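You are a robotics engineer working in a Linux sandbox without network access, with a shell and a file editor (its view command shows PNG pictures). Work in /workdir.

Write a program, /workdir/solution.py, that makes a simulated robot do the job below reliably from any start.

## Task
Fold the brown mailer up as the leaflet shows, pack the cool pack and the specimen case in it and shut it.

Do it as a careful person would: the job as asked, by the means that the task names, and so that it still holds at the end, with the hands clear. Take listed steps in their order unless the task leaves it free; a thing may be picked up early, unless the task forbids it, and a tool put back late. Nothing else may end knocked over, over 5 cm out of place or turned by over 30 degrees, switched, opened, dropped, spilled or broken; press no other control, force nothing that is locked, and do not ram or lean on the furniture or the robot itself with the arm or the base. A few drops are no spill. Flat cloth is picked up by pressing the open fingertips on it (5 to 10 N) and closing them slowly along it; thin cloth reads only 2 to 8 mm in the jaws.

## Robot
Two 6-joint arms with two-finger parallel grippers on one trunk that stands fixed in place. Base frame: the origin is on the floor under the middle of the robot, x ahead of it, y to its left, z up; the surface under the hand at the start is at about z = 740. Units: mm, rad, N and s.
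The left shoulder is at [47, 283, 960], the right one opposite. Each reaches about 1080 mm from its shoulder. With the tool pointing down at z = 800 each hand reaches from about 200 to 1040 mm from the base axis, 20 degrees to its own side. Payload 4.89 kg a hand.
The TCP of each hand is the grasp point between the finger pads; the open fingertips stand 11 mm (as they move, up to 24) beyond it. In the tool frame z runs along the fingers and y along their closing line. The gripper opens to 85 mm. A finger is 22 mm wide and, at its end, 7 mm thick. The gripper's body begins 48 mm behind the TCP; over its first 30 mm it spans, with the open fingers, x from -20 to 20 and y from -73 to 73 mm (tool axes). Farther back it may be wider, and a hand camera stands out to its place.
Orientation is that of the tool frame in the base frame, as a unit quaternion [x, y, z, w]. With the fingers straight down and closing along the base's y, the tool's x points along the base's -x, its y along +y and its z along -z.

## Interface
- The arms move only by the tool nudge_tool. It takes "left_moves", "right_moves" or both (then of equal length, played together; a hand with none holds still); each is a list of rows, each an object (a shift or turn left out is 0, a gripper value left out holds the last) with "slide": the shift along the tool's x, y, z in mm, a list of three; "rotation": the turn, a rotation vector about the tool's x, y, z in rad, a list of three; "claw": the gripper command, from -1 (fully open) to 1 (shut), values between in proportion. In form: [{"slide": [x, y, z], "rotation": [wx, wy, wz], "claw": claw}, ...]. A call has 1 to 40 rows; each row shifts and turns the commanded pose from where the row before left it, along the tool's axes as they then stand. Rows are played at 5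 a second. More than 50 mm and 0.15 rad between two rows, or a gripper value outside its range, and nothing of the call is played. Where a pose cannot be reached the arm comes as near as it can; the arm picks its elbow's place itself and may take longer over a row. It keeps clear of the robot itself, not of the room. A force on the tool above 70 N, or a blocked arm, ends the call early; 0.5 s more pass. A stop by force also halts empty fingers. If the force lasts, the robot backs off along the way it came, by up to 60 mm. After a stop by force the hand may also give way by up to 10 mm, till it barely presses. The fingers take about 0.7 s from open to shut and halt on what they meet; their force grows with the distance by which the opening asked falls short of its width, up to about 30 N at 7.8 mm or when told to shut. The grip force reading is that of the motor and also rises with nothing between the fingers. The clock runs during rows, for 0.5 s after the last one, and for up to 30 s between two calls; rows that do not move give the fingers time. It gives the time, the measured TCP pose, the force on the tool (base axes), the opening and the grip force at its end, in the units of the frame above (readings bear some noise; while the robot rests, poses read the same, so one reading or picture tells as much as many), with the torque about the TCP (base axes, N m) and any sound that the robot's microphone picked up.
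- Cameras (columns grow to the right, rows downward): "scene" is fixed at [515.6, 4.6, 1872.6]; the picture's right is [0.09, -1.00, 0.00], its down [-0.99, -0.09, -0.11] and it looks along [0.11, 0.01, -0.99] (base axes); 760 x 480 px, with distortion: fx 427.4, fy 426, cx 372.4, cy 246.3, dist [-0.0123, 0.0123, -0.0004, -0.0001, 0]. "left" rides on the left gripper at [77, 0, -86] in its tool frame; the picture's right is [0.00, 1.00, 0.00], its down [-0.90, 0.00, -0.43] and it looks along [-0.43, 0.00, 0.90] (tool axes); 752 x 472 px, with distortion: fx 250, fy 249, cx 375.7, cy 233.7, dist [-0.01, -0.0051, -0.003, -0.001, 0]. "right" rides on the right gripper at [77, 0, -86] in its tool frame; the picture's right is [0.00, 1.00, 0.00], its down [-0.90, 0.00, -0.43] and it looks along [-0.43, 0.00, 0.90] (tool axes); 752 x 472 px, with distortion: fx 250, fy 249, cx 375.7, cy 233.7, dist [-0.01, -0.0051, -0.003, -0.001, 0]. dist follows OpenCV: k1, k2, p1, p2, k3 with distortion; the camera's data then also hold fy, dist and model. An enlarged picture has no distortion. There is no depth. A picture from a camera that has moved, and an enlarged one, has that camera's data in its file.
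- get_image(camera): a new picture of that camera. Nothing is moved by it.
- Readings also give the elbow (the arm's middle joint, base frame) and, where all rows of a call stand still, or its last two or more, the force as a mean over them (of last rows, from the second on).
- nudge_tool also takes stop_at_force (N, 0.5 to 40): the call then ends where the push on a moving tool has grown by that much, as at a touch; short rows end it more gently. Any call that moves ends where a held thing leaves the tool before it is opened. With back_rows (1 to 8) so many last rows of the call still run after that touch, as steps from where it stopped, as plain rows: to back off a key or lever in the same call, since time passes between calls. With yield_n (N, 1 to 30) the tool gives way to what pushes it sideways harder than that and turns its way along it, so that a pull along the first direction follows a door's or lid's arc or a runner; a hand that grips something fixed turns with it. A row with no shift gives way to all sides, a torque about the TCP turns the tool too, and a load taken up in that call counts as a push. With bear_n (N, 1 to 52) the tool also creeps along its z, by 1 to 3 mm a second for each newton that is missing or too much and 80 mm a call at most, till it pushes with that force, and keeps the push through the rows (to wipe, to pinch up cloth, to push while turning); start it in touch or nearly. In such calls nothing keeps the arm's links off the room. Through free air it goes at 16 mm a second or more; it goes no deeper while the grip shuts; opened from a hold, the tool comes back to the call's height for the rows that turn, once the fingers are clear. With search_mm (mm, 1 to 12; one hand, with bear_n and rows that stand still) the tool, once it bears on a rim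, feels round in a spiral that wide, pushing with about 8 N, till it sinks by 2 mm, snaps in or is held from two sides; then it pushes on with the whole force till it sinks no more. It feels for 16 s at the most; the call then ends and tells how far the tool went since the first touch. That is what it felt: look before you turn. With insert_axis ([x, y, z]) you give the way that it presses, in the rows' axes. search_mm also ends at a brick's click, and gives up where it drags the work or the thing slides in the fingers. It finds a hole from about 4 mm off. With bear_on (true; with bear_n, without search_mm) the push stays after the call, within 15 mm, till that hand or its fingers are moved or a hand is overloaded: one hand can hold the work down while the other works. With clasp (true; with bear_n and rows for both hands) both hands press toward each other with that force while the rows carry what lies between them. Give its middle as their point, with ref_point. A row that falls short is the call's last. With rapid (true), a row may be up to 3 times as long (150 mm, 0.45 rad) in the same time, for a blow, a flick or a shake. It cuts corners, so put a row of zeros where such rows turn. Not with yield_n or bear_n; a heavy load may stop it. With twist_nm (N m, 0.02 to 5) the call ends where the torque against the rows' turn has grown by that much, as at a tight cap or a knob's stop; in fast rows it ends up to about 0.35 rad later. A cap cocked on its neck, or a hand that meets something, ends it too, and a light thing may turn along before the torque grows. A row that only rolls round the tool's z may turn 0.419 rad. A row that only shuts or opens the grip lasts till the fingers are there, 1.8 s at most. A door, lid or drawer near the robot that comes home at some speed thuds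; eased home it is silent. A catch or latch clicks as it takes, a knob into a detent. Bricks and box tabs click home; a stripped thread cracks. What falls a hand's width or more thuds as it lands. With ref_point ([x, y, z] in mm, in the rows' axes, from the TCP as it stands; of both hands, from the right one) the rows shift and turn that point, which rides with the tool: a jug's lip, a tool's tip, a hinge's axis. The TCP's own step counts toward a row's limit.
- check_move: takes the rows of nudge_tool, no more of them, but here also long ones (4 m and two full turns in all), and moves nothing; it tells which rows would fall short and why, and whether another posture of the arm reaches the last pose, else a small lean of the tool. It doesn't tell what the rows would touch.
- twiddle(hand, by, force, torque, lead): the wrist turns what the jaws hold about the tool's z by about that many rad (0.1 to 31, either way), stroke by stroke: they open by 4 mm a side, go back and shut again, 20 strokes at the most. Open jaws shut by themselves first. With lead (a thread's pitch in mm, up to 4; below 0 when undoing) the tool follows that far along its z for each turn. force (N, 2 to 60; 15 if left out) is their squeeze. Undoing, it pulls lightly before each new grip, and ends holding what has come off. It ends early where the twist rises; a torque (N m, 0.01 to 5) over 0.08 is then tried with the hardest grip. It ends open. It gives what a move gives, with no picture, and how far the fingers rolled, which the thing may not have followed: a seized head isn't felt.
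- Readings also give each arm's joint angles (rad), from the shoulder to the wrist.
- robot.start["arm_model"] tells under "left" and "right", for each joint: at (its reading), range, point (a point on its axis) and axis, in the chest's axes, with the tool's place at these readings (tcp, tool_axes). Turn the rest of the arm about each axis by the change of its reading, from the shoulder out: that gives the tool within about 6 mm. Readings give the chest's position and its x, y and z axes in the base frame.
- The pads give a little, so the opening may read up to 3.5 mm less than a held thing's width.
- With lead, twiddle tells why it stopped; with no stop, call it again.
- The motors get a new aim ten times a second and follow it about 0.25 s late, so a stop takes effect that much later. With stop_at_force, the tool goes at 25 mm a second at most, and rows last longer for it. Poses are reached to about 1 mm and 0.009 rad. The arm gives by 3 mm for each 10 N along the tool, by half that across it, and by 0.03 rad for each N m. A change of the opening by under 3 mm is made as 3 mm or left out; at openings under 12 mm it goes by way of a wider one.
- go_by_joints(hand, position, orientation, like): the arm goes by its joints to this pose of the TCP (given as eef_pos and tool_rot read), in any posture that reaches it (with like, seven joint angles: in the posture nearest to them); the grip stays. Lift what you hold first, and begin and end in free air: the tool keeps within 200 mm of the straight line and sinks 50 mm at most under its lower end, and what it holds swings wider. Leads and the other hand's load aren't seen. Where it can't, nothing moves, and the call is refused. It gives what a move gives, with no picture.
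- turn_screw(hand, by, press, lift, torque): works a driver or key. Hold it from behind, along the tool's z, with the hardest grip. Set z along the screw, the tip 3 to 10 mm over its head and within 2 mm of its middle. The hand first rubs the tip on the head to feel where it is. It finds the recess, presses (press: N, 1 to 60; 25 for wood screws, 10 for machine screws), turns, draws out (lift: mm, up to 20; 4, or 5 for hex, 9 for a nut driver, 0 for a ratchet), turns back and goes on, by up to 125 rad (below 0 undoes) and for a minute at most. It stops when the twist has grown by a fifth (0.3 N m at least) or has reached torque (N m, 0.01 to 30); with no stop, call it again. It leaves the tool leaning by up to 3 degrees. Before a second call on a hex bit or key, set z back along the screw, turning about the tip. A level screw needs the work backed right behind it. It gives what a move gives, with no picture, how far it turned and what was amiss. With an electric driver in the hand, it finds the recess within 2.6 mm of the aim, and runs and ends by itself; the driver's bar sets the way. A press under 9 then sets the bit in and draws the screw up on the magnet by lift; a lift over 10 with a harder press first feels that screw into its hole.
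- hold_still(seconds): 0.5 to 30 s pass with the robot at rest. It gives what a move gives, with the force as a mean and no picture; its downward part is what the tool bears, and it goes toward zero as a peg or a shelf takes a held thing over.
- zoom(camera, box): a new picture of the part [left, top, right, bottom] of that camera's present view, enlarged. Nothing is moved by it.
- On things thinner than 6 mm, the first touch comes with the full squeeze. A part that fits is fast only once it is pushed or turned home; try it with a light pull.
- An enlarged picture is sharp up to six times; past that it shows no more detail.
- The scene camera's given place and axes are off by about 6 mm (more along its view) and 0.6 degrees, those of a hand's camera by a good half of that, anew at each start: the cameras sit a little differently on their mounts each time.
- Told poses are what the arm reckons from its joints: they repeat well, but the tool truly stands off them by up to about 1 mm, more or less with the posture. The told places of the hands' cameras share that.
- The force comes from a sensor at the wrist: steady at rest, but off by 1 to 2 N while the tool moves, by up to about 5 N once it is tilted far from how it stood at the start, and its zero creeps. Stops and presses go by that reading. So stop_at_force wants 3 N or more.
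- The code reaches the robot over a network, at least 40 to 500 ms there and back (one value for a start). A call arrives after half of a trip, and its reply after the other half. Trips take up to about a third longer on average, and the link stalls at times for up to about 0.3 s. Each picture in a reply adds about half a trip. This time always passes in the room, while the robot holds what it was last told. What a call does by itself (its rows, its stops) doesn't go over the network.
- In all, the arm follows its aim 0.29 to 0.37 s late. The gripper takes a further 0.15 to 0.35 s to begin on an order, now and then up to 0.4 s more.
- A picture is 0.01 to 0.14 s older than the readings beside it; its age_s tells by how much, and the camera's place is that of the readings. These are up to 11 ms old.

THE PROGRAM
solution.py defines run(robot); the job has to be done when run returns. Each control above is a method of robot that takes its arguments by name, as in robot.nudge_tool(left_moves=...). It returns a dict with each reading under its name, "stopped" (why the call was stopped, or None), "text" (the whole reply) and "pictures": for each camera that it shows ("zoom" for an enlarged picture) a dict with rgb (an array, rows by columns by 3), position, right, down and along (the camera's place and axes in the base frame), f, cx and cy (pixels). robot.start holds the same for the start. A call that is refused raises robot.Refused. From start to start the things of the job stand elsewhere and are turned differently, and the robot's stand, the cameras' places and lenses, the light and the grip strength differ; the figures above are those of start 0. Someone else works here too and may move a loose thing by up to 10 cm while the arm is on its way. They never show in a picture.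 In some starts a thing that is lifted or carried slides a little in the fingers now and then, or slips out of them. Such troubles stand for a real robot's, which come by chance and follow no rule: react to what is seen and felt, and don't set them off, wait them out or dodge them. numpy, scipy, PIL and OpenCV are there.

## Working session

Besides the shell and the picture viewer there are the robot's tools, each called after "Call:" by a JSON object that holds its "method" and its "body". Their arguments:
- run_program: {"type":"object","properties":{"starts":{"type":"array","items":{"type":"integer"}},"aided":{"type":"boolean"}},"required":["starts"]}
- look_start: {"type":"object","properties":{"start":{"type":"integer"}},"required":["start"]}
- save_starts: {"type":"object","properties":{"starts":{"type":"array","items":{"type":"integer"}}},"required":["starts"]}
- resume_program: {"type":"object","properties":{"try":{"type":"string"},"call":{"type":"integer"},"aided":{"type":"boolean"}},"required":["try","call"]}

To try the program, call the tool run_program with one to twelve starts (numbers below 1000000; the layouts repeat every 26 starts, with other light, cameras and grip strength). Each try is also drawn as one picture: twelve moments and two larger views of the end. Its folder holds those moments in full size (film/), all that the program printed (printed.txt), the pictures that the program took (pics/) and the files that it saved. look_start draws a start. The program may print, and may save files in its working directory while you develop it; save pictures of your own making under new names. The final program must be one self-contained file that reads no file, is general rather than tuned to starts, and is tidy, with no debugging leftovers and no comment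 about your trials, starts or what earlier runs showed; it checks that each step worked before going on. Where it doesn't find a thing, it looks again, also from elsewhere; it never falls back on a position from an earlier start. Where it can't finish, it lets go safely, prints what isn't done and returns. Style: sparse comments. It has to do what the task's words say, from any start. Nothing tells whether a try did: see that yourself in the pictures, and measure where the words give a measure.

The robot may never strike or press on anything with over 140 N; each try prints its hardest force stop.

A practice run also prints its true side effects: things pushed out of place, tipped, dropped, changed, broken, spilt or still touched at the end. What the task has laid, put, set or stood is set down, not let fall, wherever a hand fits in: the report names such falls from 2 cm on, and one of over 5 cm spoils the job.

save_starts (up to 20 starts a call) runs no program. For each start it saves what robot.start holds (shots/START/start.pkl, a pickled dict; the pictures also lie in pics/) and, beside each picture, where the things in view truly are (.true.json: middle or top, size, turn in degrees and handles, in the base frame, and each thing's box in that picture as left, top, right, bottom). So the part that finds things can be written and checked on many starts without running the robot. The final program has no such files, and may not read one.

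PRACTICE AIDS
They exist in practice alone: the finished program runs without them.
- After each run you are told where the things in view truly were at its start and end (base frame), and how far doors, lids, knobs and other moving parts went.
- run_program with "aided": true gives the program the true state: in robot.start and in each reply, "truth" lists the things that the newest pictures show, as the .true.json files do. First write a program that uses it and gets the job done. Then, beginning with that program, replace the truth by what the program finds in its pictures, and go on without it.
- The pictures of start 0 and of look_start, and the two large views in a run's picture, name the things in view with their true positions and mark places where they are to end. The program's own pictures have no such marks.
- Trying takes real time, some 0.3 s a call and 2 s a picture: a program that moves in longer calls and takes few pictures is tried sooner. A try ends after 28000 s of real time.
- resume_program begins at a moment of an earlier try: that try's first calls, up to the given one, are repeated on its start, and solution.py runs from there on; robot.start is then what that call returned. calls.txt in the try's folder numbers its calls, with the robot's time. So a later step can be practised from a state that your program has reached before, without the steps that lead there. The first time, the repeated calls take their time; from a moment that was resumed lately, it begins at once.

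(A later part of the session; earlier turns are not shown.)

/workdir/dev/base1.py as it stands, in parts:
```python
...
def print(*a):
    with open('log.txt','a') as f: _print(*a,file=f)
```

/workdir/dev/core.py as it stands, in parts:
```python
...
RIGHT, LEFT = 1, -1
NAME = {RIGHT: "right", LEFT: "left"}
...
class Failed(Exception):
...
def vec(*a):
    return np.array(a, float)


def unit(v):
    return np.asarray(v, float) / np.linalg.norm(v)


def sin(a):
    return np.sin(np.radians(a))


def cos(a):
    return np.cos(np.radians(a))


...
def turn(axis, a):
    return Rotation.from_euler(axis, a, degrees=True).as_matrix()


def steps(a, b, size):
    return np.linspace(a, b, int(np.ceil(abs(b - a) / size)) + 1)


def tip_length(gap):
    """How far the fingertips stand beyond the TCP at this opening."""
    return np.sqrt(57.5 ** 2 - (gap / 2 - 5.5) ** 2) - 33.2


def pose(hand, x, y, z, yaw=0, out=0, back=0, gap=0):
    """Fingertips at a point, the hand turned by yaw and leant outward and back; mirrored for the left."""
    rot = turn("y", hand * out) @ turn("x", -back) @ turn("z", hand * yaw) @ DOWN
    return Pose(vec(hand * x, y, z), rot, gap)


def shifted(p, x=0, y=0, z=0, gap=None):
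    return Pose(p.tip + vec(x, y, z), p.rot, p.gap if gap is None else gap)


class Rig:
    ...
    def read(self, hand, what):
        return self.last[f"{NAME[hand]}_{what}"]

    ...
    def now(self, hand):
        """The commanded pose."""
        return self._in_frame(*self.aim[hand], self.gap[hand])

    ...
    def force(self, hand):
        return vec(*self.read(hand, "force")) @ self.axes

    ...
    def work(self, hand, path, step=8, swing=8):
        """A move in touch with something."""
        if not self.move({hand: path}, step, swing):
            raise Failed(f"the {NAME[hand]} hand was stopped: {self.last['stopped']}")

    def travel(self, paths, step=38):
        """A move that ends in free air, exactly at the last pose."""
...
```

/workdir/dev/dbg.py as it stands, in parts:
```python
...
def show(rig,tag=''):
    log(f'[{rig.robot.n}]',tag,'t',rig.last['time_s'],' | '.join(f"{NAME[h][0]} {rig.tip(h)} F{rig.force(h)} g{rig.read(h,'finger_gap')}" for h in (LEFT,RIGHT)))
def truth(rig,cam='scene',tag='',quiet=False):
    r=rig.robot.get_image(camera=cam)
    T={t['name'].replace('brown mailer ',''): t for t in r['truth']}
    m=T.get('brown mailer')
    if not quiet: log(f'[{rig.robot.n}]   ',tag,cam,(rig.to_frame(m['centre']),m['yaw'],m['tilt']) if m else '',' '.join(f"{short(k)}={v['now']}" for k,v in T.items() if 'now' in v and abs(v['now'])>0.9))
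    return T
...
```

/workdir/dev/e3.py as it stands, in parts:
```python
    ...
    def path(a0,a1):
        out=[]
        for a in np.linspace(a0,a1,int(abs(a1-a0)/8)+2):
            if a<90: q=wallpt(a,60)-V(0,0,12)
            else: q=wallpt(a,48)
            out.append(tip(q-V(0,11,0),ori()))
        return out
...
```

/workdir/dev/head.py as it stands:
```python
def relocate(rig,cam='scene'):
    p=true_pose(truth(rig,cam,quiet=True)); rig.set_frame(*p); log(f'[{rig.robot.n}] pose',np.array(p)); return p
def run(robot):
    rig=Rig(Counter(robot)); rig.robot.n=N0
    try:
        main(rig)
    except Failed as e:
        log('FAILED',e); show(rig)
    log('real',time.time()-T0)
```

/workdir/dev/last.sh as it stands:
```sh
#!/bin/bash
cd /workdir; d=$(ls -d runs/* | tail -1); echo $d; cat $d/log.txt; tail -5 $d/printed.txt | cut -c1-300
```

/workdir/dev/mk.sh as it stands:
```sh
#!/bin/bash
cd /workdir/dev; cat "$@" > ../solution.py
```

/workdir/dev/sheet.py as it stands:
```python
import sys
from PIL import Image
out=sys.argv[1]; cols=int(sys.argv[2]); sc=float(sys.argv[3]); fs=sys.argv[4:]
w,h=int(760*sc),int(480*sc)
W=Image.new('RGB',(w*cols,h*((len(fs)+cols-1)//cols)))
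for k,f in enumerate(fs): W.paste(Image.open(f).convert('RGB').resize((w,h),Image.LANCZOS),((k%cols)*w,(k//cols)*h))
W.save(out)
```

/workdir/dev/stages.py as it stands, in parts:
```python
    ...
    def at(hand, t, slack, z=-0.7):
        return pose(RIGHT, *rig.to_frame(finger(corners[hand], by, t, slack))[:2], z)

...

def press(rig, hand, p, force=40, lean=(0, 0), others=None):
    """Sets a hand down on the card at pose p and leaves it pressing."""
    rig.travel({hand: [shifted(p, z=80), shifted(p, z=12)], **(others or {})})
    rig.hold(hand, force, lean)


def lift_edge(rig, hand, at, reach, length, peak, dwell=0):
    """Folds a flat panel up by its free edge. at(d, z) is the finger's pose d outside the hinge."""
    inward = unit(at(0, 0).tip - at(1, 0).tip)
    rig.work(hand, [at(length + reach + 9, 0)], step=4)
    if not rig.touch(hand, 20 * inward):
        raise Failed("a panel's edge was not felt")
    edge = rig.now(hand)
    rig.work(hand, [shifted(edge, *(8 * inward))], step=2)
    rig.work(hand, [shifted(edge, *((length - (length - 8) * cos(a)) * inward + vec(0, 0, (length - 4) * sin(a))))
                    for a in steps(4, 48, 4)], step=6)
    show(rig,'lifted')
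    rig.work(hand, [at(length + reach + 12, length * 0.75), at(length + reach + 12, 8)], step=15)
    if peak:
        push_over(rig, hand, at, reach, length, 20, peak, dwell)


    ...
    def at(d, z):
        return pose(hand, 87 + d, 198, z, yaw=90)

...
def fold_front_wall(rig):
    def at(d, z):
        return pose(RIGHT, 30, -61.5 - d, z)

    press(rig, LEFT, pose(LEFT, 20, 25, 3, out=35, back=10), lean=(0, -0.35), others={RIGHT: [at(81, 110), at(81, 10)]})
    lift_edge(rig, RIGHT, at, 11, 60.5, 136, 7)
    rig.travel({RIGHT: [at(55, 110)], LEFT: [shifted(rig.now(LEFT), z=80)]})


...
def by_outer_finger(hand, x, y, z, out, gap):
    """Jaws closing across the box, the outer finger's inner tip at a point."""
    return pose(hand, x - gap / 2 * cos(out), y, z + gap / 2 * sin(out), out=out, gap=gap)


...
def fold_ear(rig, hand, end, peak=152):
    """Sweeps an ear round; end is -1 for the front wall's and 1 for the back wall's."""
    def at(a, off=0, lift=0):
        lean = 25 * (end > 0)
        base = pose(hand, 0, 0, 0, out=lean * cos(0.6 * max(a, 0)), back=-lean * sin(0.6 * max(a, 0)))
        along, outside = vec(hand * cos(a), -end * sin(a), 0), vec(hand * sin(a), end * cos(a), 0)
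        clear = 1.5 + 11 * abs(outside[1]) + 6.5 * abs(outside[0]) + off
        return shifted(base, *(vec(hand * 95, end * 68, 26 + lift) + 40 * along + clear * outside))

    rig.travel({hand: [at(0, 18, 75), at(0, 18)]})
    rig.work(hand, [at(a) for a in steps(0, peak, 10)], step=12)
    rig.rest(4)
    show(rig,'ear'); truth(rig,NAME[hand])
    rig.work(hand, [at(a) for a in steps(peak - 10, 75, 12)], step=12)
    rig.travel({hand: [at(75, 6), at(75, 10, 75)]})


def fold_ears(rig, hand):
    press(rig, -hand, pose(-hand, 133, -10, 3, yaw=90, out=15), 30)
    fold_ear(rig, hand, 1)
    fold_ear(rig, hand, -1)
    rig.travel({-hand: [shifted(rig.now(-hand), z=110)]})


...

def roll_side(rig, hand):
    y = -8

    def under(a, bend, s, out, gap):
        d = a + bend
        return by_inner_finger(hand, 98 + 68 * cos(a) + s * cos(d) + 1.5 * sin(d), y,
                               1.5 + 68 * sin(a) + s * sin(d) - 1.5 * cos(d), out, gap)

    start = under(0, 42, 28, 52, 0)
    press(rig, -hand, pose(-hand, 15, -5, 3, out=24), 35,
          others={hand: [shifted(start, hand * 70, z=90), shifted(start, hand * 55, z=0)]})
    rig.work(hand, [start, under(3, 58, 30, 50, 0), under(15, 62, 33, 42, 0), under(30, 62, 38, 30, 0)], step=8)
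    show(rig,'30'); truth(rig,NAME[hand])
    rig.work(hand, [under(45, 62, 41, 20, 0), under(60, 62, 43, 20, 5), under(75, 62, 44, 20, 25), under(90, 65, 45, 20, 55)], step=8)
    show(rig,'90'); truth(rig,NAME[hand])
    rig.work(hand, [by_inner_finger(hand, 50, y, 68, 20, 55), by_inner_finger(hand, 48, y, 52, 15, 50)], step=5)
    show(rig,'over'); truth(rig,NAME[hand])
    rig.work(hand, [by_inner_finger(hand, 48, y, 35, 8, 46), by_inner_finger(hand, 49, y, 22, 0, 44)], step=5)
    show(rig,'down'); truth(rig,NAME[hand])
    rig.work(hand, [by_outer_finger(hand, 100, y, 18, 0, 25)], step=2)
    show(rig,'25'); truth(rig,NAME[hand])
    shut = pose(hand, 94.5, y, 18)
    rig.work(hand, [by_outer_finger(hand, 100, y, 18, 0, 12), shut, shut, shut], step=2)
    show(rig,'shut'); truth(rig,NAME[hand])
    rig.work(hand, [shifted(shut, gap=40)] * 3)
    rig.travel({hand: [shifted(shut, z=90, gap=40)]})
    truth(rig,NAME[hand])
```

View /workdir/start0/pics/000_scene.png

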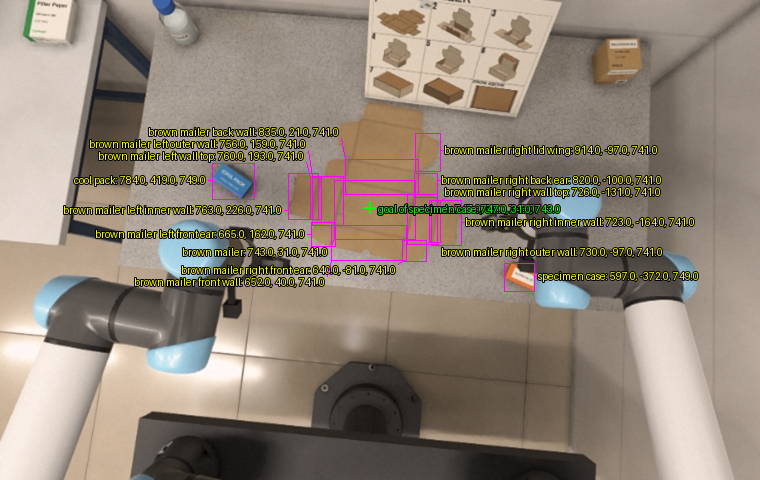

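```bash
cd /workdir; ls; ls runs | tail -5; cat runs/023_start0/log.txt; ls runs/023_start0 runs/023_start0/film runs/023_start0/pics; cat shots/0/pics/000_scene.true.json | head -c 5000
```

```text
dev
pics
runs
shots
solution.py
start0
019_start0
020_start0
021_start0
022_start0
023_start0
[31] pose [631.   2. -91.]
[38] lifted t 49.3 l [-135.8  199.    34.6] F[ 0.7 -0.4 -0.3] g0.0 | r [ 25.2 195.9   4.9] F[14.8 -9.4 36.6] g0.0
[49] lifted t 72.9 l [-25.3 196.1   5.9] F[-15.   -5.4  34.9] g0.0 | r [128.6 198.5  40.7] F[11.3 -3.1 10.1] g0.0
[55] pose [632.    2.  -91.2]
[59] under t 93.7 l [ -0.6 -15.2   7.8] F[-0.9 -3.7 36.1] g0.0 | r [ 98.8 195.2  12.3] F[-0.4  3.  -0.8] g2.7
[72] 137 t 130.5 l [-140.2  -14.6    6. ] F[ 1.6 -7.4 35.5] g0.0 | r [76.4 14.  61.4] F[0.9 0.9 0.7] g0.0
[73]     scene (array([-4. , -2.1,  2. ]), -91.0, 0) rlw=43.0 lbe=-1.4 lfe=1.4 lid=3.5 bw=134.1
[77]     scene (array([-5. , -2.1,  2. ]), -91.0, 0) rlw=43.1 lbe=-1.4 lfe=1.3 lid=1.2
[78] pose [630.    7.  -91.4]
[84] lifted t 149.2 l [111.6   1.6  10.3] F[-13.8  -3.1  35.7] g0.0 | r [216.1   0.5  47.3] F[11.7 -2.  10.3] g0.0
[96] lifted t 171.4 l [-218.8    0.8   43.7] F[-6.5  0.8  3.7] g0.0 | r [-112.2    2.2    9.6] F[12.9 -6.9 37.7] g0.0
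[102] pose [633.   7. -92.]
[108] lifted t 195.6 l [-19.2  22.5   5.4] F[ 1.1 10.2 39.5] g0.0 | r [  29.9 -109.9   42.3] F[ 0.7 -6.2  2.1] g0.0
[115] pose [630.   8. -91.]
[121] ear t 230.8 l [-133.    -9.9    5.4] F[-0.8 -6.7 31.2] g0.0 | r [65.9 35.2 25.5] F[-0.   0.4 -0.5] g0.0
[122]     right (array([0., 0., 1.]), -91.0, 0) lwt=10.2 liw=31.4 rbe=-1.5 bw=42.4 lbe=-1.3 rwt=1.2 fw=78.6 riw=38.7
[128] ear t 245.6 l [-133.1   -9.6    5.5] F[-0.9 -5.7 29. ] g0.0 | r [ 66.4 -37.   26.7] F[0.7 0.7 0. ] g0.0
[129]     right (array([0., 0., 2.]), -91.0, 0) rfe=150.3 lwt=10.2 liw=31.4 fw=72.7 lbe=-1.3 rwt=1.2 riw=38.6 rbe=-1.5 bw=42.5
[134]     scene (array([0., 0., 2.]), -91.0, 0) rfe=86.9 liw=31.4 riw=38.6 rwt=1.2 lwt=10.2 lbe=-1.3 rbe=-1.5 fw=72.3
[140] ear t 269.2 l [-66.2  37.2  26.4] F[-0.6 -0.9 -0.3] g0.0 | r [132.5  -9.6   4.9] F[ 1.1 -7.7 31.2] g0.0
[141]     left (array([0., 0., 1.]), -91.0, 0) rwt=1.2 riw=38.6 rfe=86.9 lbe=-1.5 bw=39.9 rbe=-1.5 lwt=10.1 fw=72.3 liw=31.3
[146] ear t 283.2 l [-65.8 -36.2  25.5] F[-0.8  0.3  0. ] g0.0 | r [132.5  -9.3   4.9] F[ 1.3 -7.3 31.2] g0.0
[147]     left (array([-0.,  1.,  1.]), -91.0, 0) lfe=152.0 rwt=1.2 riw=38.6 rfe=86.9 fw=73.0 rbe=-1.5 lwt=10.1 liw=31.3 lbe=-1.5 bw=39.9
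[152]     scene (array([-0.,  1.,  2.]), -91.0, 0) lfe=87.9 rfe=86.9 liw=31.3 riw=38.6 lwt=10.1 rwt=1.2 rbe=-1.5 lbe=-1.5 fw=72.5 rlw=32.6
real 638.1250431537628
runs/023_start0:
calls.txt
film
film.png
log.txt
pics
printed.txt
solution.py

runs/023_start0/film:
00_33s.png
01_40s.png
02_64s.png
03_82s.png
04_99s.png
05_117s.png
06_137s.png
07_162s.png
08_182s.png
09_213s.png
10_265s.png
11_289s.png

runs/023_start0/pics:
038_scene.json
038_scene.png
039_scene.json
039_scene.png
070_scene.json
070_scene.png
095_scene.json
095_scene.png
099_scene.json
099_scene.png
100_scene.json
100_scene.png
129_scene.json
129_scene.png
144_scene.json
144_scene.png
152_right.json
152_right.png
160_right.json
160_right.png
165_scene.json
165_scene.png
173_left.json
173_left.png
180_left.json
180_left.png
185_scene.json
185_scene.png
{"time_s": 0.0, "things": [{"name": "brown mailer", "centre": [743.0, 31.0, 741.0], "size": [196.0, 123.0, 3.0], "yaw": -96.0, "tilt": 0, "foot_top_z": [740.0, 743.0], "box": [334, 180, 415, 239]}, {"name": "cool pack", "centre": [784.0, 419.0, 749.0], "size": [100.0, 52.0, 18.0], "yaw": -119.0, "tilt": 0, "foot_top_z": [740.0, 758.0], "box": [212, 163, 254, 199]}, {"name": "brown mailer inside", "top": [747.0, 31.0, 743.0], "size": [152.0, 96.0], "yaw": -96.0}, {"name": "specimen case", "centre": [597.0, -372.0, 749.0], "size": [88.0, 44.0, 18.0], "yaw": -109.0, "tilt": 0, "foot_top_z": [740.0, 758.0], "box": [504, 263, 534, 291]}, {"name": "brown mailer right inner wall", "centre": [723.0, -164.0, 741.0], "handles": [[720.0, -186.0, 741.0]], "moves": "turns", "axis": [-0.99, 0.1, 0.0], "pivot": [726.0, -134.0, 741.0], "now": 0.0, "shut_open": [90.0, 0.0], "box": [431, 200, 461, 245]}, {"name": "brown mailer right wall top", "centre": [726.0, -131.0, 741.0],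 "moves": "turns", "axis": [-0.99, 0.1, 0.0], "pivot": [726.0, -127.0, 741.0], "now": 0.0, "shut_open": [90.0, 0.0], "box": [429, 200, 440, 242]}, {"name": "brown mailer right outer wall", "centre": [730.0, -97.0, 741.0], "moves": "turns", "axis": [-0.99, 0.1, 0.0], "pivot": [733.0, -67.0, 741.0], "now": 0.0, "shut_open": [90.0, 0.0], "box": [407, 194, 437, 244]}, {"name": "brown mailer right front ear", "centre": [640.0, -81.0, 741.0], "handles": [[642.0, -104.0, 741.0]], "moves": "turns", "axis": [-0.99, 0.1, 0.0], "pivot": [641.0, -54.0, 741.0], "now": -0.0, "shut_open": [90.0, 0.0], "box": [402, 240, 426, 261]}, {"name": "brown mailer right back ear", "centre": [820.0, -100.0, 741.0], "handles": [[814.0, -122.0, 741.0]], "moves": "turns", "axis": [-0.99, 0.1, 0.0], "pivot": [825.0, -73.0, 741.0], "now": 0.0, "shut_open": [90.0, 0.0], "box": [414, 173, 437, 197]}, {"name": "brown mailer left front ear", "centre": [665.0, 162.0, 741.0], "handles": [[672.0, 184.0, 741.0]], "moves": "turns", "axis": [0.99, -0.1, 0.0], "pivot": [660.0, 135.0, 741.0], "now": -0.0, "shut_open": [90.0, 0.0], "box": [311, 222, 335, 246]}, {"name": "brown mailer right lid wing", "centre": [914.0, -97.0, 741.0], "handles": [[925.0, -120.0, 741.0]], "moves": "turns", "axis": [-0.99, 0.1, 0.0], "pivot": [914.0, -74.0, 741.0], "now": 0.0, "shut_open": [90.0, 0.0], "box": [415, 133, 440, 171]}, {"name": "brown mailer left inner wall", "centre": [763.0, 226.0, 741.0], "handles": [[766.0, 248.0, 741.0]], "moves": "turns", "axis": [0.99, -0.1, 0.0], "pivot": [760.0, 196.0, 741.0], "now": 0.0, "shut_open": [90.0, 0.0], "box": [288, 173, 318, 219]}, {"name": "brown mailer left wall top", "centre": [760.0, 193.0, 741.0], "moves": "turns", "axis": [0.99, -0.1, 0.0], "pivot": [759.0, 189.0, 741.0], "now":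 0.0, "shut_open": [90.0, 0.0], "box": [310, 177, 321, 219]}, {"name": "brown mailer front wall", "centre": [652.0, 40.0, 741.0], "moves": "turns", "axis": [0.1, 0.99, 0.0], "pivot": [682.0, 37.0, 741.0], "now": 0.0, "shut_open": [90.0, 0.0], "box": [331, 225, 406, 260]}, {"name": "brown mailer left outer wall", "centre": [756.0, 159.0, 741.0], "moves": "turns", "axis": [0.99, -0.1, 0.0], "pivot": [753.0, 129.0, 741.0], "now": 0.0, "shut_open": [90.0, 0.0], "box": [312, 176, 343, 225]}, {"name": "brown mailer back wall", "centre": [835.0, 21.0, 741.0], "moves": "turns", "axis": [-0.1, -0.99, 0.0], "pivot": [804.0, 25.0, 741.0], "now": -0.0, "shut_open": [90.0, 0.0], "box": [345, 159, 418, 194]}]}
```

```bash
cd /workdir; ls pics | head -30; ls dev; ls runs/00*/pics | head -60
```

```text
base0.py
base1.py
core.py
dbg.py
e1.py
e2.py
e3.py
head.py
last.sh
main_dev.py
mk.sh
rect.py
sheet.py
stages.py
t1.py
runs/002_start0/pics:
000_left.json
000_left.png
000_right.json
000_right.png
000_scene.json
000_scene.png
001_zoom.json
001_zoom.png
002_zoom.json
002_zoom.png
003_zoom.json
003_zoom.png
004_zoom.json
004_zoom.png
005_zoom.json
005_zoom.png
006_zoom.json
006_zoom.png

runs/003_start0/pics:
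000_left.json
000_left.png
000_right.json
000_right.png
000_scene.json
000_scene.png
002_right.json
002_right.png
004_right.json
004_right.png
007_right.json
007_right.png
009_right.json
009_right.png
012_right.json
012_right.png

runs/004_start0/pics:
000_left.json
000_left.png
000_right.json
000_right.png
000_scene.json
000_scene.png
016_right.json
016_right.png
020_right.json
020_right.png
024_right.json
024_right.png
027_right.json
027_right.png
028_scene.json
028_scene.png
030_right.json
030_right.png
032_right.json
032_right.png
035_right.json
```

```bash
cd /workdir; python3 dev/sheet.py /tmp/s.png 3 0.6 runs/002_start0/pics/00[1-6]_zoom.png; python3 dev/sheet.py /tmp/s2.png 3 0.6 runs/003_start0/pics/0{02,04,07,09,12}_right.png
```

```text
(no output)
```

View /tmp/s.png

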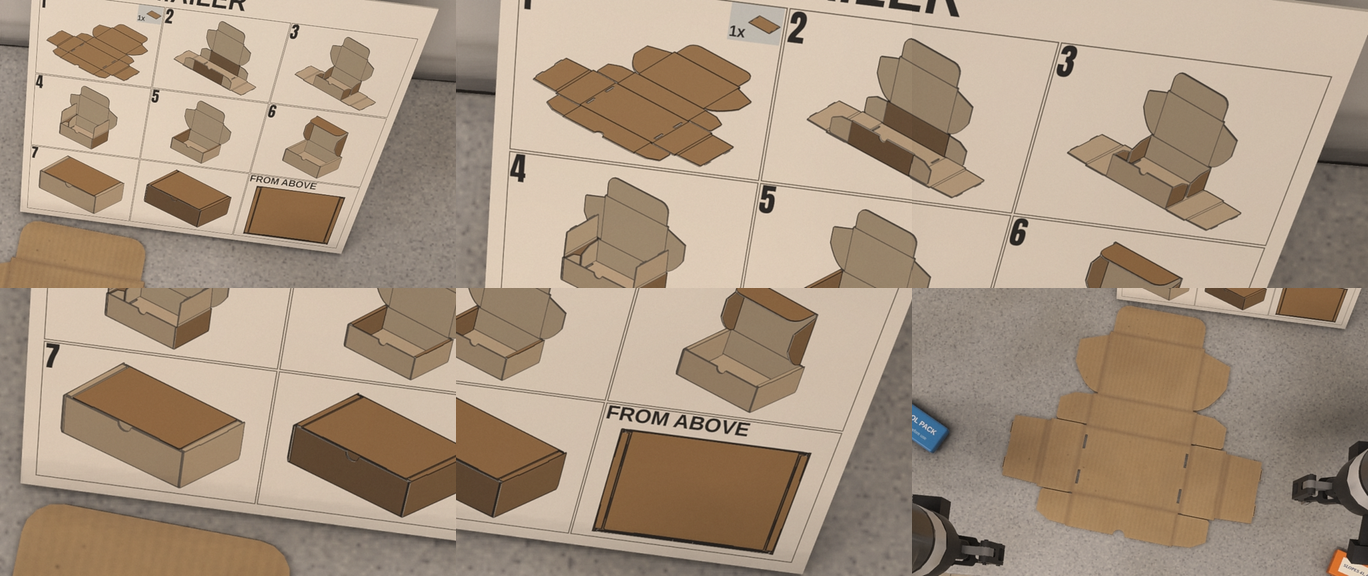

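```bash
cd /workdir/dev; python3 - <<'E'
s=open('stages.py').read()
old=s[s.index('    inward = unit(at(0, 0).tip - at(1, 0).tip)'):s.index('    rig.work(hand, [shifted(edge, *((length')]
new='''    inward = unit(at(0, 0).tip - at(1, 0).tip)
    zero = rig.force(hand)
    rig.work(hand, [at(length + reach + 9, 0), at(length + reach - 4, 0)], step=3)
    for _ in range(5):
        push = (zero - rig.force(hand)) @ inward
        show(rig,f'push {push:.1f}')
        if push > 18:
            break
        rig.work(hand, [shifted(rig.now(hand), *(inward * min(6, (22 - push) / STIFFNESS)))], step=2)
    else:
        raise Failed("a panel's edge was not felt")
    edge = shifted(rig.now(hand), *(-inward * push / STIFFNESS))
'''
s=s.replace(old,new)
s=s.replace('pose(LEFT, 20, 25, 3, out=35, back=10)','pose(LEFT, 20, 15, 3, out=35)')
s=s.replace('def press(rig','STIFFNESS = 2.7\n\n\ndef press(rig')
open('stages.py','w').write(s)
E
cat > t1.py <<'E'
def main(rig):
    p=relocate(rig)
    truth(rig,'left')
    fold_front_wall(rig)
    p=relocate(rig)
    fold_ears(rig,RIGHT)
    truth(rig)
    fold_ears(rig,LEFT)
    truth(rig)
    p=relocate(rig)
    roll_side(rig,RIGHT)
    truth(rig)
N0=102
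E
./mk.sh core.py dbg.py stages.py head.py t1.py
```

```text
(no output)
```

Call:
{"method": "resume_program", "body": {"try": "023_start0", "call": 102, "aided": true}}

```text
start 0: the program ran to its end; ended at 318 s after 69 calls; force stops 0; side effects: specimen box is still touched; specimen box left front ear is still touched; picture: runs/024_start0/film.png
truly, at the start (base frame, mm): brown mailer middle [743.0, 31.0, 741.0], turned -96.0 degrees; cool pack middle [784.0, 419.0, 749.0], turned -119.0 degrees; brown mailer inside top [747.0, 31.0, 743.0], turned -96.0 degrees; specimen case middle [597.0, -372.0, 749.0], turned -109.0 degrees; brown mailer right inner wall middle [723.0, -164.0, 741.0], turned to 0.0 degrees (shut 90.0, open 0.0); brown mailer right wall top middle [726.0, -131.0, 741.0], turned to 0.0 degrees (shut 90.0, open 0.0); brown mailer right outer wall middle [730.0, -97.0, 741.0], turned to 0.0 degrees (shut 90.0, open 0.0); brown mailer right front ear middle [640.0, -81.0, 741.0], turned to -0.0 degrees (shut 90.0, open 0.0); brown mailer right back ear middle [820.0, -100.0, 741.0], turned to 0.0 degrees (shut 90.0, open 0.0); brown mailer left front ear middle [665.0, 162.0, 741.0], turned to -0.0 degrees (shut 90.0, open 0.0); brown mailer right lid wing middle [914.0, -97.0, 741.0], turned to 0.0 degrees (shut 90.0, open 0.0); brown mailer left inner wall middle [763.0, 226.0, 741.0], turned to 0.0 degrees (shut 90.0, open 0.0); brown mailer left wall top middle [760.0, 193.0, 741.0], turned to 0.0 degrees (shut 90.0, open 0.0); brown mailer front wall middle [652.0, 40.0, 741.0], turned to 0.0 degrees (shut 90.0, open 0.0); brown mailer left outer wall middle [756.0, 159.0, 741.0], turned to 0.0 degrees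 (shut 90.0, open 0.0); brown mailer back wall middle [835.0, 21.0, 741.0], turned to -0.0 degrees (shut 90.0, open 0.0)
truly, at the end (base frame, mm): brown mailer middle [631.0, 8.0, 741.0], turned -91.0 degrees; cool pack middle [784.0, 419.0, 749.0], turned -119.0 degrees; brown mailer inside top [635.0, 8.0, 743.0], turned -91.0 degrees; specimen case middle [597.0, -372.0, 749.0], turned -109.0 degrees; brown mailer front wall middle [561.0, 9.0, 770.0], turned to 72.5 degrees (shut 90.0, open 0.0); brown mailer left front ear middle [589.0, 106.0, 778.0], turned to 85.2 degrees (shut 90.0, open 0.0); brown mailer back wall middle [716.0, 6.0, 762.0], turned to 41.0 degrees (shut 90.0, open 0.0); brown mailer right front ear middle [585.0, -88.0, 778.0], turned to 86.7 degrees (shut 90.0, open 0.0); brown mailer left outer wall middle [633.0, 137.0, 741.0], turned to 0.0 degrees (shut 90.0, open 0.0); brown mailer right outer wall middle [629.0, -121.0, 744.0], turned to 4.1 degrees (shut 90.0, open 0.0); brown mailer left back ear middle [717.0, 129.0, 760.0], turned to -1.5 degrees (shut 90.0, open 0.0); brown mailer left wall top middle [634.0, 171.0, 742.0], turned to 10.1 degrees (shut 90.0, open 0.0); brown mailer right inner wall middle [628.0, -180.0, 767.0], turned to 39.1 degrees (shut 90.0, open 0.0); brown mailer right wall top middle [628.0, -155.0, 746.0], turned to -0.4 degrees (shut 90.0, open 0.0); brown mailer right back ear middle [713.0, -116.0, 760.0], turned to -1.5 degrees (shut 90.0, open 0.0); brown mailer right lid wing middle [776.0, -101.0, 830.0], turned to 32.5 degrees (shut 90.0, open 0.0)
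truly, parts that move: brown mailer right inner wall turns from 90 (shut) to 0 (open) degrees: 0 at the start, 0 to 81.9 on the way, 39.1 at the end; brown mailer right wall top turns from 90 (shut) to 0 (open) degrees: 0 at the start, -0.4 to 14.3 on the way, -0.4 at the end; brown mailer right outer wall turns from 90 (shut) to 0 (open) degrees: 0 at the start, -0.1 to 15 on the way, 4.1 at the end; brown mailer right front ear turns from 90 (shut) to 0 (open) degrees: -0 at the start, -0.2 to 150.4 on the way, 86.7 at the end; brown mailer right back ear turns from 90 (shut) to 0 (open) degrees: 0 at the start, -2.4 to 0.1 on the way, -1.5 at the end; brown mailer left front ear turns from 90 (shut) to 0 (open) degrees: -0 at the start, -0.2 to 151.8 on the way, 85.2 at the end; brown mailer right lid wing turns from 90 (shut) to 0 (open) degrees: 0 at the start, 0 to 88.8 on the way, 32.5 at the end; brown mailer left inner wall turns from 90 (shut) to 0 (open) degrees: 0 at the start, 0 to 67.8 on the way, 31.3 at the end
```

```bash
/workdir/dev/last.sh
```

```text
runs/024_start0
[103] pose [633.   7. -92.]
[104]     left (array([0., 0., 2.]), -92.0, 0) lbe=-1.4 liw=31.5 lwt=10.2 lid=1.1 bw=74.8 lfe=1.3 rlw=43.1 riw=38.8
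[107] push 9.0 t 189.9 l [-20.1  11.7   4.8] F[ 1.5 11.2 38.1] g0.0 | r [  30.1 -133.6    0.5] F[ 1.4 -8.9  1.8] g0.0
[108] push 23.3 t 191.1 l [-20.1  11.7   4.8] F[ 1.6 11.8 37.5] g0.0 | r [  30.1 -133.4    0.6] F[  1.8 -23.2   5. ] g0.0
[109] lifted t 194.2 l [-20.4  11.8   4.8] F[ 1.4 11.6 37.4] g0.0 | r [  30.4 -113.5   45.4] F[  1.8 -15.4  10. ] g0.0
[116] pose [630.   8. -91.]
[122] ear t 230.8 l [-132.7   -9.9    5.6] F[-1.  -7.7 30.7] g0.0 | r [66.5 35.1 24.4] F[-0.6  0.4 -0.6] g0.0
[123]     right (array([-0.,  1.,  1.]), -91.0, 0) lwt=10.1 liw=31.4 rbe=-1.5 bw=41.4 lbe=-1.4 rwt=1.2 fw=78.6 riw=38.7
[129] ear t 245.7 l [-132.9   -9.7    5.6] F[-0.8 -6.9 30.8] g0.0 | r [ 66.6 -35.6  26.2] F[0.5 0.7 0.5] g0.0
[130]     right (array([-0.,  1.,  1.]), -91.0, 0) rfe=150.0 lwt=10.1 liw=31.4 fw=73.3 lbe=-1.3 rwt=1.2 riw=38.7 rbe=-1.5 bw=41.5
[135]     scene (array([-0.,  1.,  2.]), -91.0, 0) rfe=86.7 riw=38.7 liw=31.4 rwt=1.2 lwt=10.1 lbe=-1.3 rbe=-1.5 fw=73.2
[140] ear t 270.2 l [-66.6  36.5  26.7] F[ 0.1 -0.3  0.1] g0.0 | r [133.3  -9.8   5. ] F[ 0.7 -8.  30.7] g0.0
[141]     left (array([-0.,  1.,  1.]), -91.0, 0) rwt=1.2 riw=38.7 rfe=86.7 lbe=-1.5 bw=40.6 rbe=-1.5 lwt=10.1 fw=73.2 liw=31.3
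[146] ear t 284.4 l [-67.  -36.4  27. ] F[-1.1  1.4 -0.2] g0.0 | r [133.3  -9.6   5. ] F[ 0.6 -7.5 30.9] g0.0
[147]     left (array([-0.,  1.,  1.]), -91.0, 0) lfe=151.5 rwt=1.2 riw=38.6 rfe=86.7 fw=72.9 rbe=-1.5 lwt=10.1 liw=31.3 lbe=-1.5 bw=40.7
[152]     scene (array([-0.,  1.,  2.]), -91.0, 0) lfe=87.6 rfe=86.7 liw=31.3 riw=38.6 lwt=10.1 rwt=1.2 rbe=-1.5 lbe=-1.5 fw=72.8 rlw=32.5
[153] pose [631.    8.  -91.2]
[156] 30 t 301.1 l [-15.1  -5.    3.6] F[-2.  -8.2 36.7] g0.0 | r [163.2  -6.8  69.7] F[ 1.1 -0.3 -0.8] g0.0
[157]     right (array([0., 0., 1.]), -91.0, 0) riw=72.6 fw=72.7 rwt=8.7 lfe=85.5 bw=41.0 row=15.0 rfe=86.7 rbe=-1.5 lbe=-1.5 lwt=10.1 liw=31.3
[158] 90 t 304.4 l [-15.1  -4.9   3.6] F[-1.7 -8.1 36.4] g0.0 | r [89.6 -6.7 77.2] F[-0.   0.2 -0.4] g54.7
[159]     right (array([0., 0., 1.]), -91.0, 0) rfe=86.7 fw=72.7 lfe=85.4 bw=41.0 row=4.1 riw=39.1 rbe=-1.5 lbe=-1.5 lwt=10.1 rlw=32.5
[160] over t 307.3 l [-15.1  -4.9   3.6] F[-1.9 -7.6 36.2] g0.0 | r [78.2 -6.9 43.7] F[ 0.1 -0.2 -0.3] g49.8
[161]     right (array([0., 0., 1.]), -91.0, 0) rfe=86.7 fw=72.6 row=4.1 lfe=85.3 bw=41.0 rbe=-1.5 riw=39.1 lbe=-1.5 lwt=10.1 rlw=32.5
[162] down t 309.1 l [-15.1  -4.8   3.6] F[-1.  -7.5 35.7] g0.0 | r [77.3 -7.4 21.5] F[ 0.6 -0.1 -0.1] g44.8
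[163]     right (array([0., 0., 1.]), -91.0, 0) rfe=86.8 row=4.1 fw=72.6 lfe=85.3 bw=41.0 rbe=-1.5 riw=39.1 lbe=-1.5 lwt=10.1 liw=31.3
[164] 25 t 311.0 l [-15.1  -4.8   3.6] F[-1.9 -7.8 36.2] g0.0 | r [86.7 -6.9 17.2] F[-0.6  0.1 -0.5] g24.3
[165]     right (array([0., 0., 1.]), -91.0, 0) rfe=87.2 row=4.1 fw=72.6 lfe=85.2 bw=41.0 rbe=-1.5 riw=39.1 lbe=-1.5 lwt=10.1 rlw=32.5
[166] shut t 313.4 l [-15.1  -4.7   3.6] F[-1.7 -7.4 36.2] g0.0 | r [94.1 -7.1 17.3] F[ 0.6 -1.9  0.8] g3.0
[167]     right (array([0., 0., 1.]), -91.0, 0) rfe=90.9 row=4.1 fw=72.6 lfe=85.2 bw=41.0 riw=39.1 rbe=-1.5 lbe=-1.5 lwt=10.1 rlw=32.5
[170]     right (array([0., 0., 1.]), -91.0, 0) fw=72.5 lfe=85.2 bw=41.0 rfe=86.7 row=4.1 lbe=-1.5 lwt=10.1 riw=39.1 rbe=-1.5 rlw=32.5
[171]     scene (array([0., 0., 1.]), -91.0, 0) fw=72.5 lfe=85.2 bw=41.0 rfe=86.7 row=4.1 lbe=-1.5 lwt=10.1 riw=39.1 rbe=-1.5 rlw=32.5
real 740.1476349830627
```

```bash
cd /workdir/dev
cat > geo.py <<'E'
"""dev: crude clearance check of hand poses against the mailer's panels"""
import numpy as np, cv2
exec(open('/workdir/dev/core.py').read())
def rot_about(axis,point,a):
    T=np.eye(4); R=turn(axis,a); T[:3,:3]=R; T[:3,3]=np.array(point)-R@np.array(point,float); return T
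def panels(**A):
    g=lambda k:A.get(k,0)
    P={}
    fw=rot_about('x',(0,-61.5,1.5),-g('fw')); bw=rot_about('x',(0,61.5,1.5),g('bw'))
    lid=bw@rot_about('x',(0,123,1.5),g('lid')); flap=lid@rot_about('x',(0,242,1.5),g('flap'))
    rect=lambda x0,x1,y0,y1:[(x0,y0),(x1,y0),(x1,y1),(x0,y1)]
    P['fw']=(fw,rect(-95,95,-122,-61.5)); P['bw']=(bw,rect(-95,95,61.5,123)); P['lid']=(lid,rect(-87,87,123,242))
    P['flap']=(flap,[(-83,242),(83,242),(83,278),(77,292),(63,298),(-63,298),(-77,292),(-83,278)])
    for s,n in((1,'r'),(-1,'l')):
        m=lambda pts:[(s*x,y) for x,y in pts]
        ow=rot_about('y',(s*98,0,1.5),-s*g(n+'ow')); wt=ow@rot_about('y',(s*159,0,1.5),-s*g(n+'wt')); iw=wt@rot_about('y',(s*166,0,1.5),-s*g(n+'iw'))
        P[n+'ow']=(ow,m(rect(98,159,-62,62))); P[n+'iw']=(iw,m(rect(166,225,-58,58)))
        ear=[(95,66),(152,66),(152,104),(127,117),(95,120)]
        P[n+'fe']=(fw@rot_about('y',(s*95,0,1.5),-s*g(n+'fe')),m([(x,-y) for x,y in ear]))
        P[n+'be']=(bw@rot_about('y',(s*95,0,1.5),-s*g(n+'be')),m(ear))
        P[n+'lw']=(lid@rot_about('y',(s*87,0,1.5),-s*g(n+'lw')),m([(87,125),(100,128),(115,141),(128,158),(139,178),(139,218),(87,235)]))
    return P
def points(P,step=3):
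    out={}
    for k,(T,poly) in P.items():
        poly=np.array(poly,np.float32); lo,hi=poly.min(0),poly.max(0)
        g=[(x,y) for x in np.arange(lo[0],hi[0],step) for y in np.arange(lo[1],hi[1],step) if cv2.pointPolygonTest(poly,(float(x),float(y)),False)>=0]
        for a,b in zip(poly,np.roll(poly,1,0)): g+= [a+t*(b-a) for t in np.linspace(0,1,int(np.linalg.norm(b-a)/2)+2)]
        g=np.c_[np.array(g),np.full(len(g),1.5),np.ones(len(g))]
        out[k]=(g@T.T)[:,:3]
    return out
def hand_boxes(gap):
    # in tip frame: z<=0 behind the tips
    L=tip_length(gap); B={}
    for s,n in((1,'+'),(-1,'-')):
        iv=lambda a,b:sorted((s*a,s*b))
        B['pad'+n]=[(-11,11),iv(gap/2,gap/2+7),(-37.5,0)]
        for i,z in enumerate((24,32,40,48)):
            B[f'flare{n}{i}']=[(-11,11),iv(gap/2+2,gap/2+7+(z-18)*24/33),(-z-8,-z)]
        B['link'+n]=[(-19,19),iv(gap/4+6,max(45,gap/2+31)),(-48-L,-54)]
    B['knuckle']=[(-20,20),(-max(55,gap/2+31),max(55,gap/2+31)),(-78-L,-48-L)]
    B['body']=[(-38,38),(-43,43),(-150-L,-78-L)]
    B['wrist']=[(-48,48),(-48,48),(-300-L,-150-L)]
    B['cam']=[(30,98),(-22,22),(-115-L,-74-L)]
    return B
def clearance(p,pts):
    res={}
    B=hand_boxes(p.gap)
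    for k,q in pts.items():
        loc=(q-p.tip)@p.rot
        for n,b in B.items():
            b=np.array(b,float); d=np.maximum(b[:,0]-loc,loc-b[:,1])
            dist=(np.linalg.norm(np.maximum(d,0),axis=1)+np.minimum(d.max(1),0)).min()-1.5
            if k not in res or dist<res[k][0]: res[k]=(dist,n)
    low=min(((np.array(c)@p.rot.T+p.tip)[2],n) for n,b in B.items() for c in [(x,y,z) for x in b[0] for y in b[1] for z in b[2]])
    res['table']=low
    return res
def report(tag,p,limit=10,**A):
    r=clearance(p,points(panels(**A)))
    print(tag,np.round(p.tip),' '.join(f'{k}:{d:.0f}({n})' for k,(d,n) in r.items() if d<limit))
def hand_points(p):
    out=[]
    for n,b in hand_boxes(p.gap).items():
        g=np.array(np.meshgrid(*[np.linspace(a,c,int((c-a)/10)+2) for a,c in b])).reshape(3,-1).T
        out.append(g@p.rot.T+p.tip)
    return np.vstack(out)
def between(p,q):
    return clearance(p,{'other':hand_points(q)})['other']
def draw(name,poses,states,views=((0,2),(1,2),(0,1)),scale=1.0,span=((-250,250),(-250,250),(-10,330))):
    rows=[]
    for ps,A in zip(poses,states):
        row=[]
        for i,j in views:
            W,H=int((span[i][1]-span[i][0])*scale),int(340*scale)
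            im=np.full((H,W,3),255,np.uint8); j0=span[j][0] if j==2 else -170
            px=lambda q:np.c_[(q[:,i]-span[i][0])*scale,H-(q[:,j]-j0)*scale].round().astype(np.int32)
            for k,(T,poly) in panels(**A).items():
                q=(np.c_[np.array(poly,float),np.full(len(poly),1.5),np.ones(len(poly))]@T.T)[:,:3]
                cv2.polylines(im,[px(q)],True,(30,90,160),1,cv2.LINE_AA)
            for p,col in zip(ps,((200,0,0),(0,140,0))):
                for n,b in hand_boxes(p.gap).items():
                    c=np.array([(x,y,z) for x in b[0] for y in b[1] for z in b[2]])@p.rot.T+p.tip
                    cv2.polylines(im,[cv2.convexHull(px(c))],True,col,1,cv2.LINE_AA)
            cv2.rectangle(im,(0,0),(W-1,H-1),(200,200,200)); row.append(im)
        rows.append(np.hstack(row))
    cv2.imwrite(name,np.vstack(rows))
E
cat > /tmp/g1.py <<'E'
import sys; sys.path.insert(0,'/workdir/dev')
from geo import *
hand=1;end=1
for lean0 in (25,35):
  def at(a, off=0, lift=0):
        lean = lean0 * (end > 0)
        base = pose(hand, 0, 0, 0, out=lean * cos(0.6 * max(a, 0)), back=-lean * sin(0.6 * max(a, 0)))
        along, outside = vec(hand * cos(a), -end * sin(a), 0), vec(hand * sin(a), end * cos(a), 0)
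        clear = 1.5 + 11 * abs(outside[1]) + 6.5 * abs(outside[0]) + off
        return shifted(base, *(vec(hand * 95, end * 68, 26 + lift) + 40 * along + clear * outside))
  report('pre',at(0,18),fw=78,bw=75,rlw=43,riw=40)
  for a in range(0,160,15): report(a,at(a),fw=78,bw=75,rlw=43,riw=40,rbe=a)
E
python3 /tmp/g1.py
```

```text
pre [135.  98.  26.] rlw:9(knuckle)
0 [135.  80.  26.] rbe:-4(pad+) rlw:-3(knuckle)
15 [137.  71.  26.] rbe:-4(pad+) rlw:-5(knuckle)
30 [137.  60.  26.] rbe:-4(flare+0) rlw:-7(knuckle)
45 [133.  50.  26.] rbe:-3(flare+0) rlw:2(link+)
60 [126.  40.  26.] rbe:-2(flare+0) rlw:10(body)
75 [116.  32.  26.] rbe:-0(flare+0)
90 [103.  28.  26.] rbe:-1(pad+)
105 [95. 27. 26.] rbe:1(pad+)
120 [86. 27. 26.] rbe:1(pad+)
135 [77. 30. 26.] rbe:1(pad+)
150 [67. 36. 26.] rbe:2(pad+)
pre [135.  98.  26.] 
0 [135.  80.  26.] riw:8(link-) rbe:-5(pad+) rlw:7(knuckle)
15 [137.  71.  26.] riw:6(link-) rbe:-3(pad+) rlw:8(knuckle)
30 [137.  60.  26.] riw:7(link-) rbe:-3(flare+0) rlw:6(knuckle)
45 [133.  50.  26.] rbe:-2(flare+0) rlw:7(knuckle)
60 [126.  40.  26.] rbe:-0(pad+)
75 [116.  32.  26.] rbe:-0(pad+)
90 [103.  28.  26.] rbe:-1(pad+)
105 [95. 27. 26.] rbe:2(pad+)
120 [86. 27. 26.] rbe:2(pad+)
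135 [77. 30. 26.] fw:8(cam) rfe:9(cam) rbe:2(pad+)
150 [67. 36. 26.] fw:5(cam) rfe:9(cam) rbe:2(pad+)
```

```bash
cd /workdir/dev; python3 - <<'E'
s=open('stages.py').read()
s=s.replace('lean = 25 * (end > 0)','lean = 35 * (end > 0)')
s=s.replace('''    rig.travel({hand: [at(0, 18, 75), at(0, 18)]})
''','''    if end > 0:
        rig.travel({hand: [pose(hand, 230, -40, 110), shifted(at(0, 18, 75), hand * 70), shifted(at(0, 18), hand * 60), at(0, 18)]})
    else:
        rig.travel({hand: [at(0, 18, 75), at(0, 18)]})
''')
s=s[:s.index('def roll_side')]+'''def raise_side(rig, hand):
    """Takes the inner wall by its faces and stands the outer wall up with it."""
    y = -10

    def grip(a, gap=0, off=0):
        slope = a + np.interp(a, [0, 85], [42, 22])
        return pose(hand, 98 + 68 * cos(a) + (16 + off) * cos(slope), y, 1.5 + 68 * sin(a) + (16 + off) * sin(slope),
                    out=90 - slope, gap=gap)

    press(rig, -hand, pose(-hand, 12, 10, 3, out=22), 35,
          others={hand: [by_outer_finger(hand, 260, y, 110, 48, 60), by_outer_finger(hand, 245, y, 8, 48, 60)]})
    rig.work(hand, [by_outer_finger(hand, 181, y, 8, 48, 60)], step=12)
    rig.work(hand, [grip(0, 20)] + [grip(0)] * 4, step=4)
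    show(rig,'pinched')
    rig.work(hand, [grip(a) for a in steps(4, 85, 5)], step=10)
    show(rig,'85'); truth(rig,NAME[hand])
    rig.work(hand, [grip(a) for a in steps(80, 45, 6)], step=12)
    rig.work(hand, [grip(45, 30)] * 3)
    rig.travel({hand: [grip(45, 30, 65)]})
    truth(rig,NAME[hand])


def roll_side(rig, hand):
    y = -10

    def wrap_at(out, gap, z, x=100):
        return by_outer_finger(hand, x, y, z, out, gap)

    rig.travel({hand: [wrap_at(45, 58, 100, 245), wrap_at(45, 58, 49, 235)]})
    rig.work(hand, [wrap_at(45, 58, 49, 140)], step=10)
    show(rig,'140'); truth(rig,NAME[hand])
    rig.work(hand, [wrap_at(45, 58, 49)], step=8)
    show(rig,'100'); truth(rig,NAME[hand])
    rig.work(hand, [wrap_at(20, 54, 48)], step=5,swing=5)
    show(rig,'over'); truth(rig,NAME[hand])
    rig.work(hand, [wrap_at(8, 45, 37), wrap_at(0, 34, 29)], step=4,swing=5)
    show(rig,'down'); truth(rig,NAME[hand])
    rig.work(hand, [wrap_at(0, 22, 24)], step=2)
    show(rig,'22'); truth(rig,NAME[hand])
    shut = pose(hand, 94.5, y, 24)
    rig.work(hand, [wrap_at(0, 12, 24), shut, shut, shut], step=2)
    show(rig,'shut'); truth(rig,NAME[hand])
    rig.work(hand, [shifted(shut, z=-12)], step=2)
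    show(rig,'pushed'); truth(rig,NAME[hand])
    rig.work(hand, [shifted(shut, z=-12, gap=30)] * 3)
    rig.travel({hand: [shifted(shut, z=90, gap=30)]})
    truth(rig,NAME[hand])
'''
open('stages.py','w').write(s)
E
cat > /tmp/g1.py <<'E'
import sys; sys.path.insert(0,'/workdir/dev')
from geo import *
exec(open('/workdir/dev/stages.py').read())
hand=1;y=-10
H=pose(-1,12,10,3,out=22)
S=dict(fw=73,bw=72,rlw=43,llw=43,rbe=87,lbe=87,rfe=87,lfe=87,liw=40)
report('holder',H,20,**S)
def grip(a, gap=0, off=0):
        slope = a + np.interp(a, [0, 85], [42, 22])
        return pose(hand, 98 + 68 * cos(a) + (16 + off) * cos(slope), y, 1.5 + 68 * sin(a) + (16 + off) * sin(slope),
                    out=90 - slope, gap=gap)
P=[grip(0),grip(45),grip(85),by_outer_finger(1,100,y,49,45,58),by_outer_finger(1,100,y,48,20,54),by_outer_finger(1,100,y,29,0,34)]
St=[dict(S,riw=42),dict(S,row=45,riw=32),dict(S,row=85,riw=22),dict(S,row=90,riw=57),dict(S,row=90,rwt=10,riw=85),dict(S,row=90,rwt=20,riw=125)]
for p,s in zip(P,St): report(between(p,H),p,**s)
draw('/tmp/d.png',[(p,H) for p in P[2:]],St[2:],scale=0.8)
E
python3 /tmp/g1.py
```

```text
holder [-12.  10.   3.] lfe:8(knuckle) lbe:1(knuckle) llw:12(wrist) table:0(pad+)
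(np.float64(170.42914095066547), 'pad+') [178. -10.  12.] riw:-2(pad+) table:7(pad-)
(np.float64(111.77289111059609), 'link+') [150. -10.  65.] riw:-2(pad+)
(np.float64(29.842258608636758), 'knuckle') [ 99. -10.  85.] riw:-2(pad+)
(np.float64(40.775716728723424), 'pad+') [ 79. -10.  70.] row:1(pad-) riw:-4(pad+) rfe:1(pad-)
(np.float64(31.701221920505112), 'pad+') [ 75. -10.  57.] row:1(pad-) riw:-0(pad+) rfe:1(pad-)
(np.float64(17.225132979233848), 'knuckle') [ 83. -10.  29.] row:0(pad-) riw:0(pad+) rfe:1(pad-) rbe:8(pad-)
```

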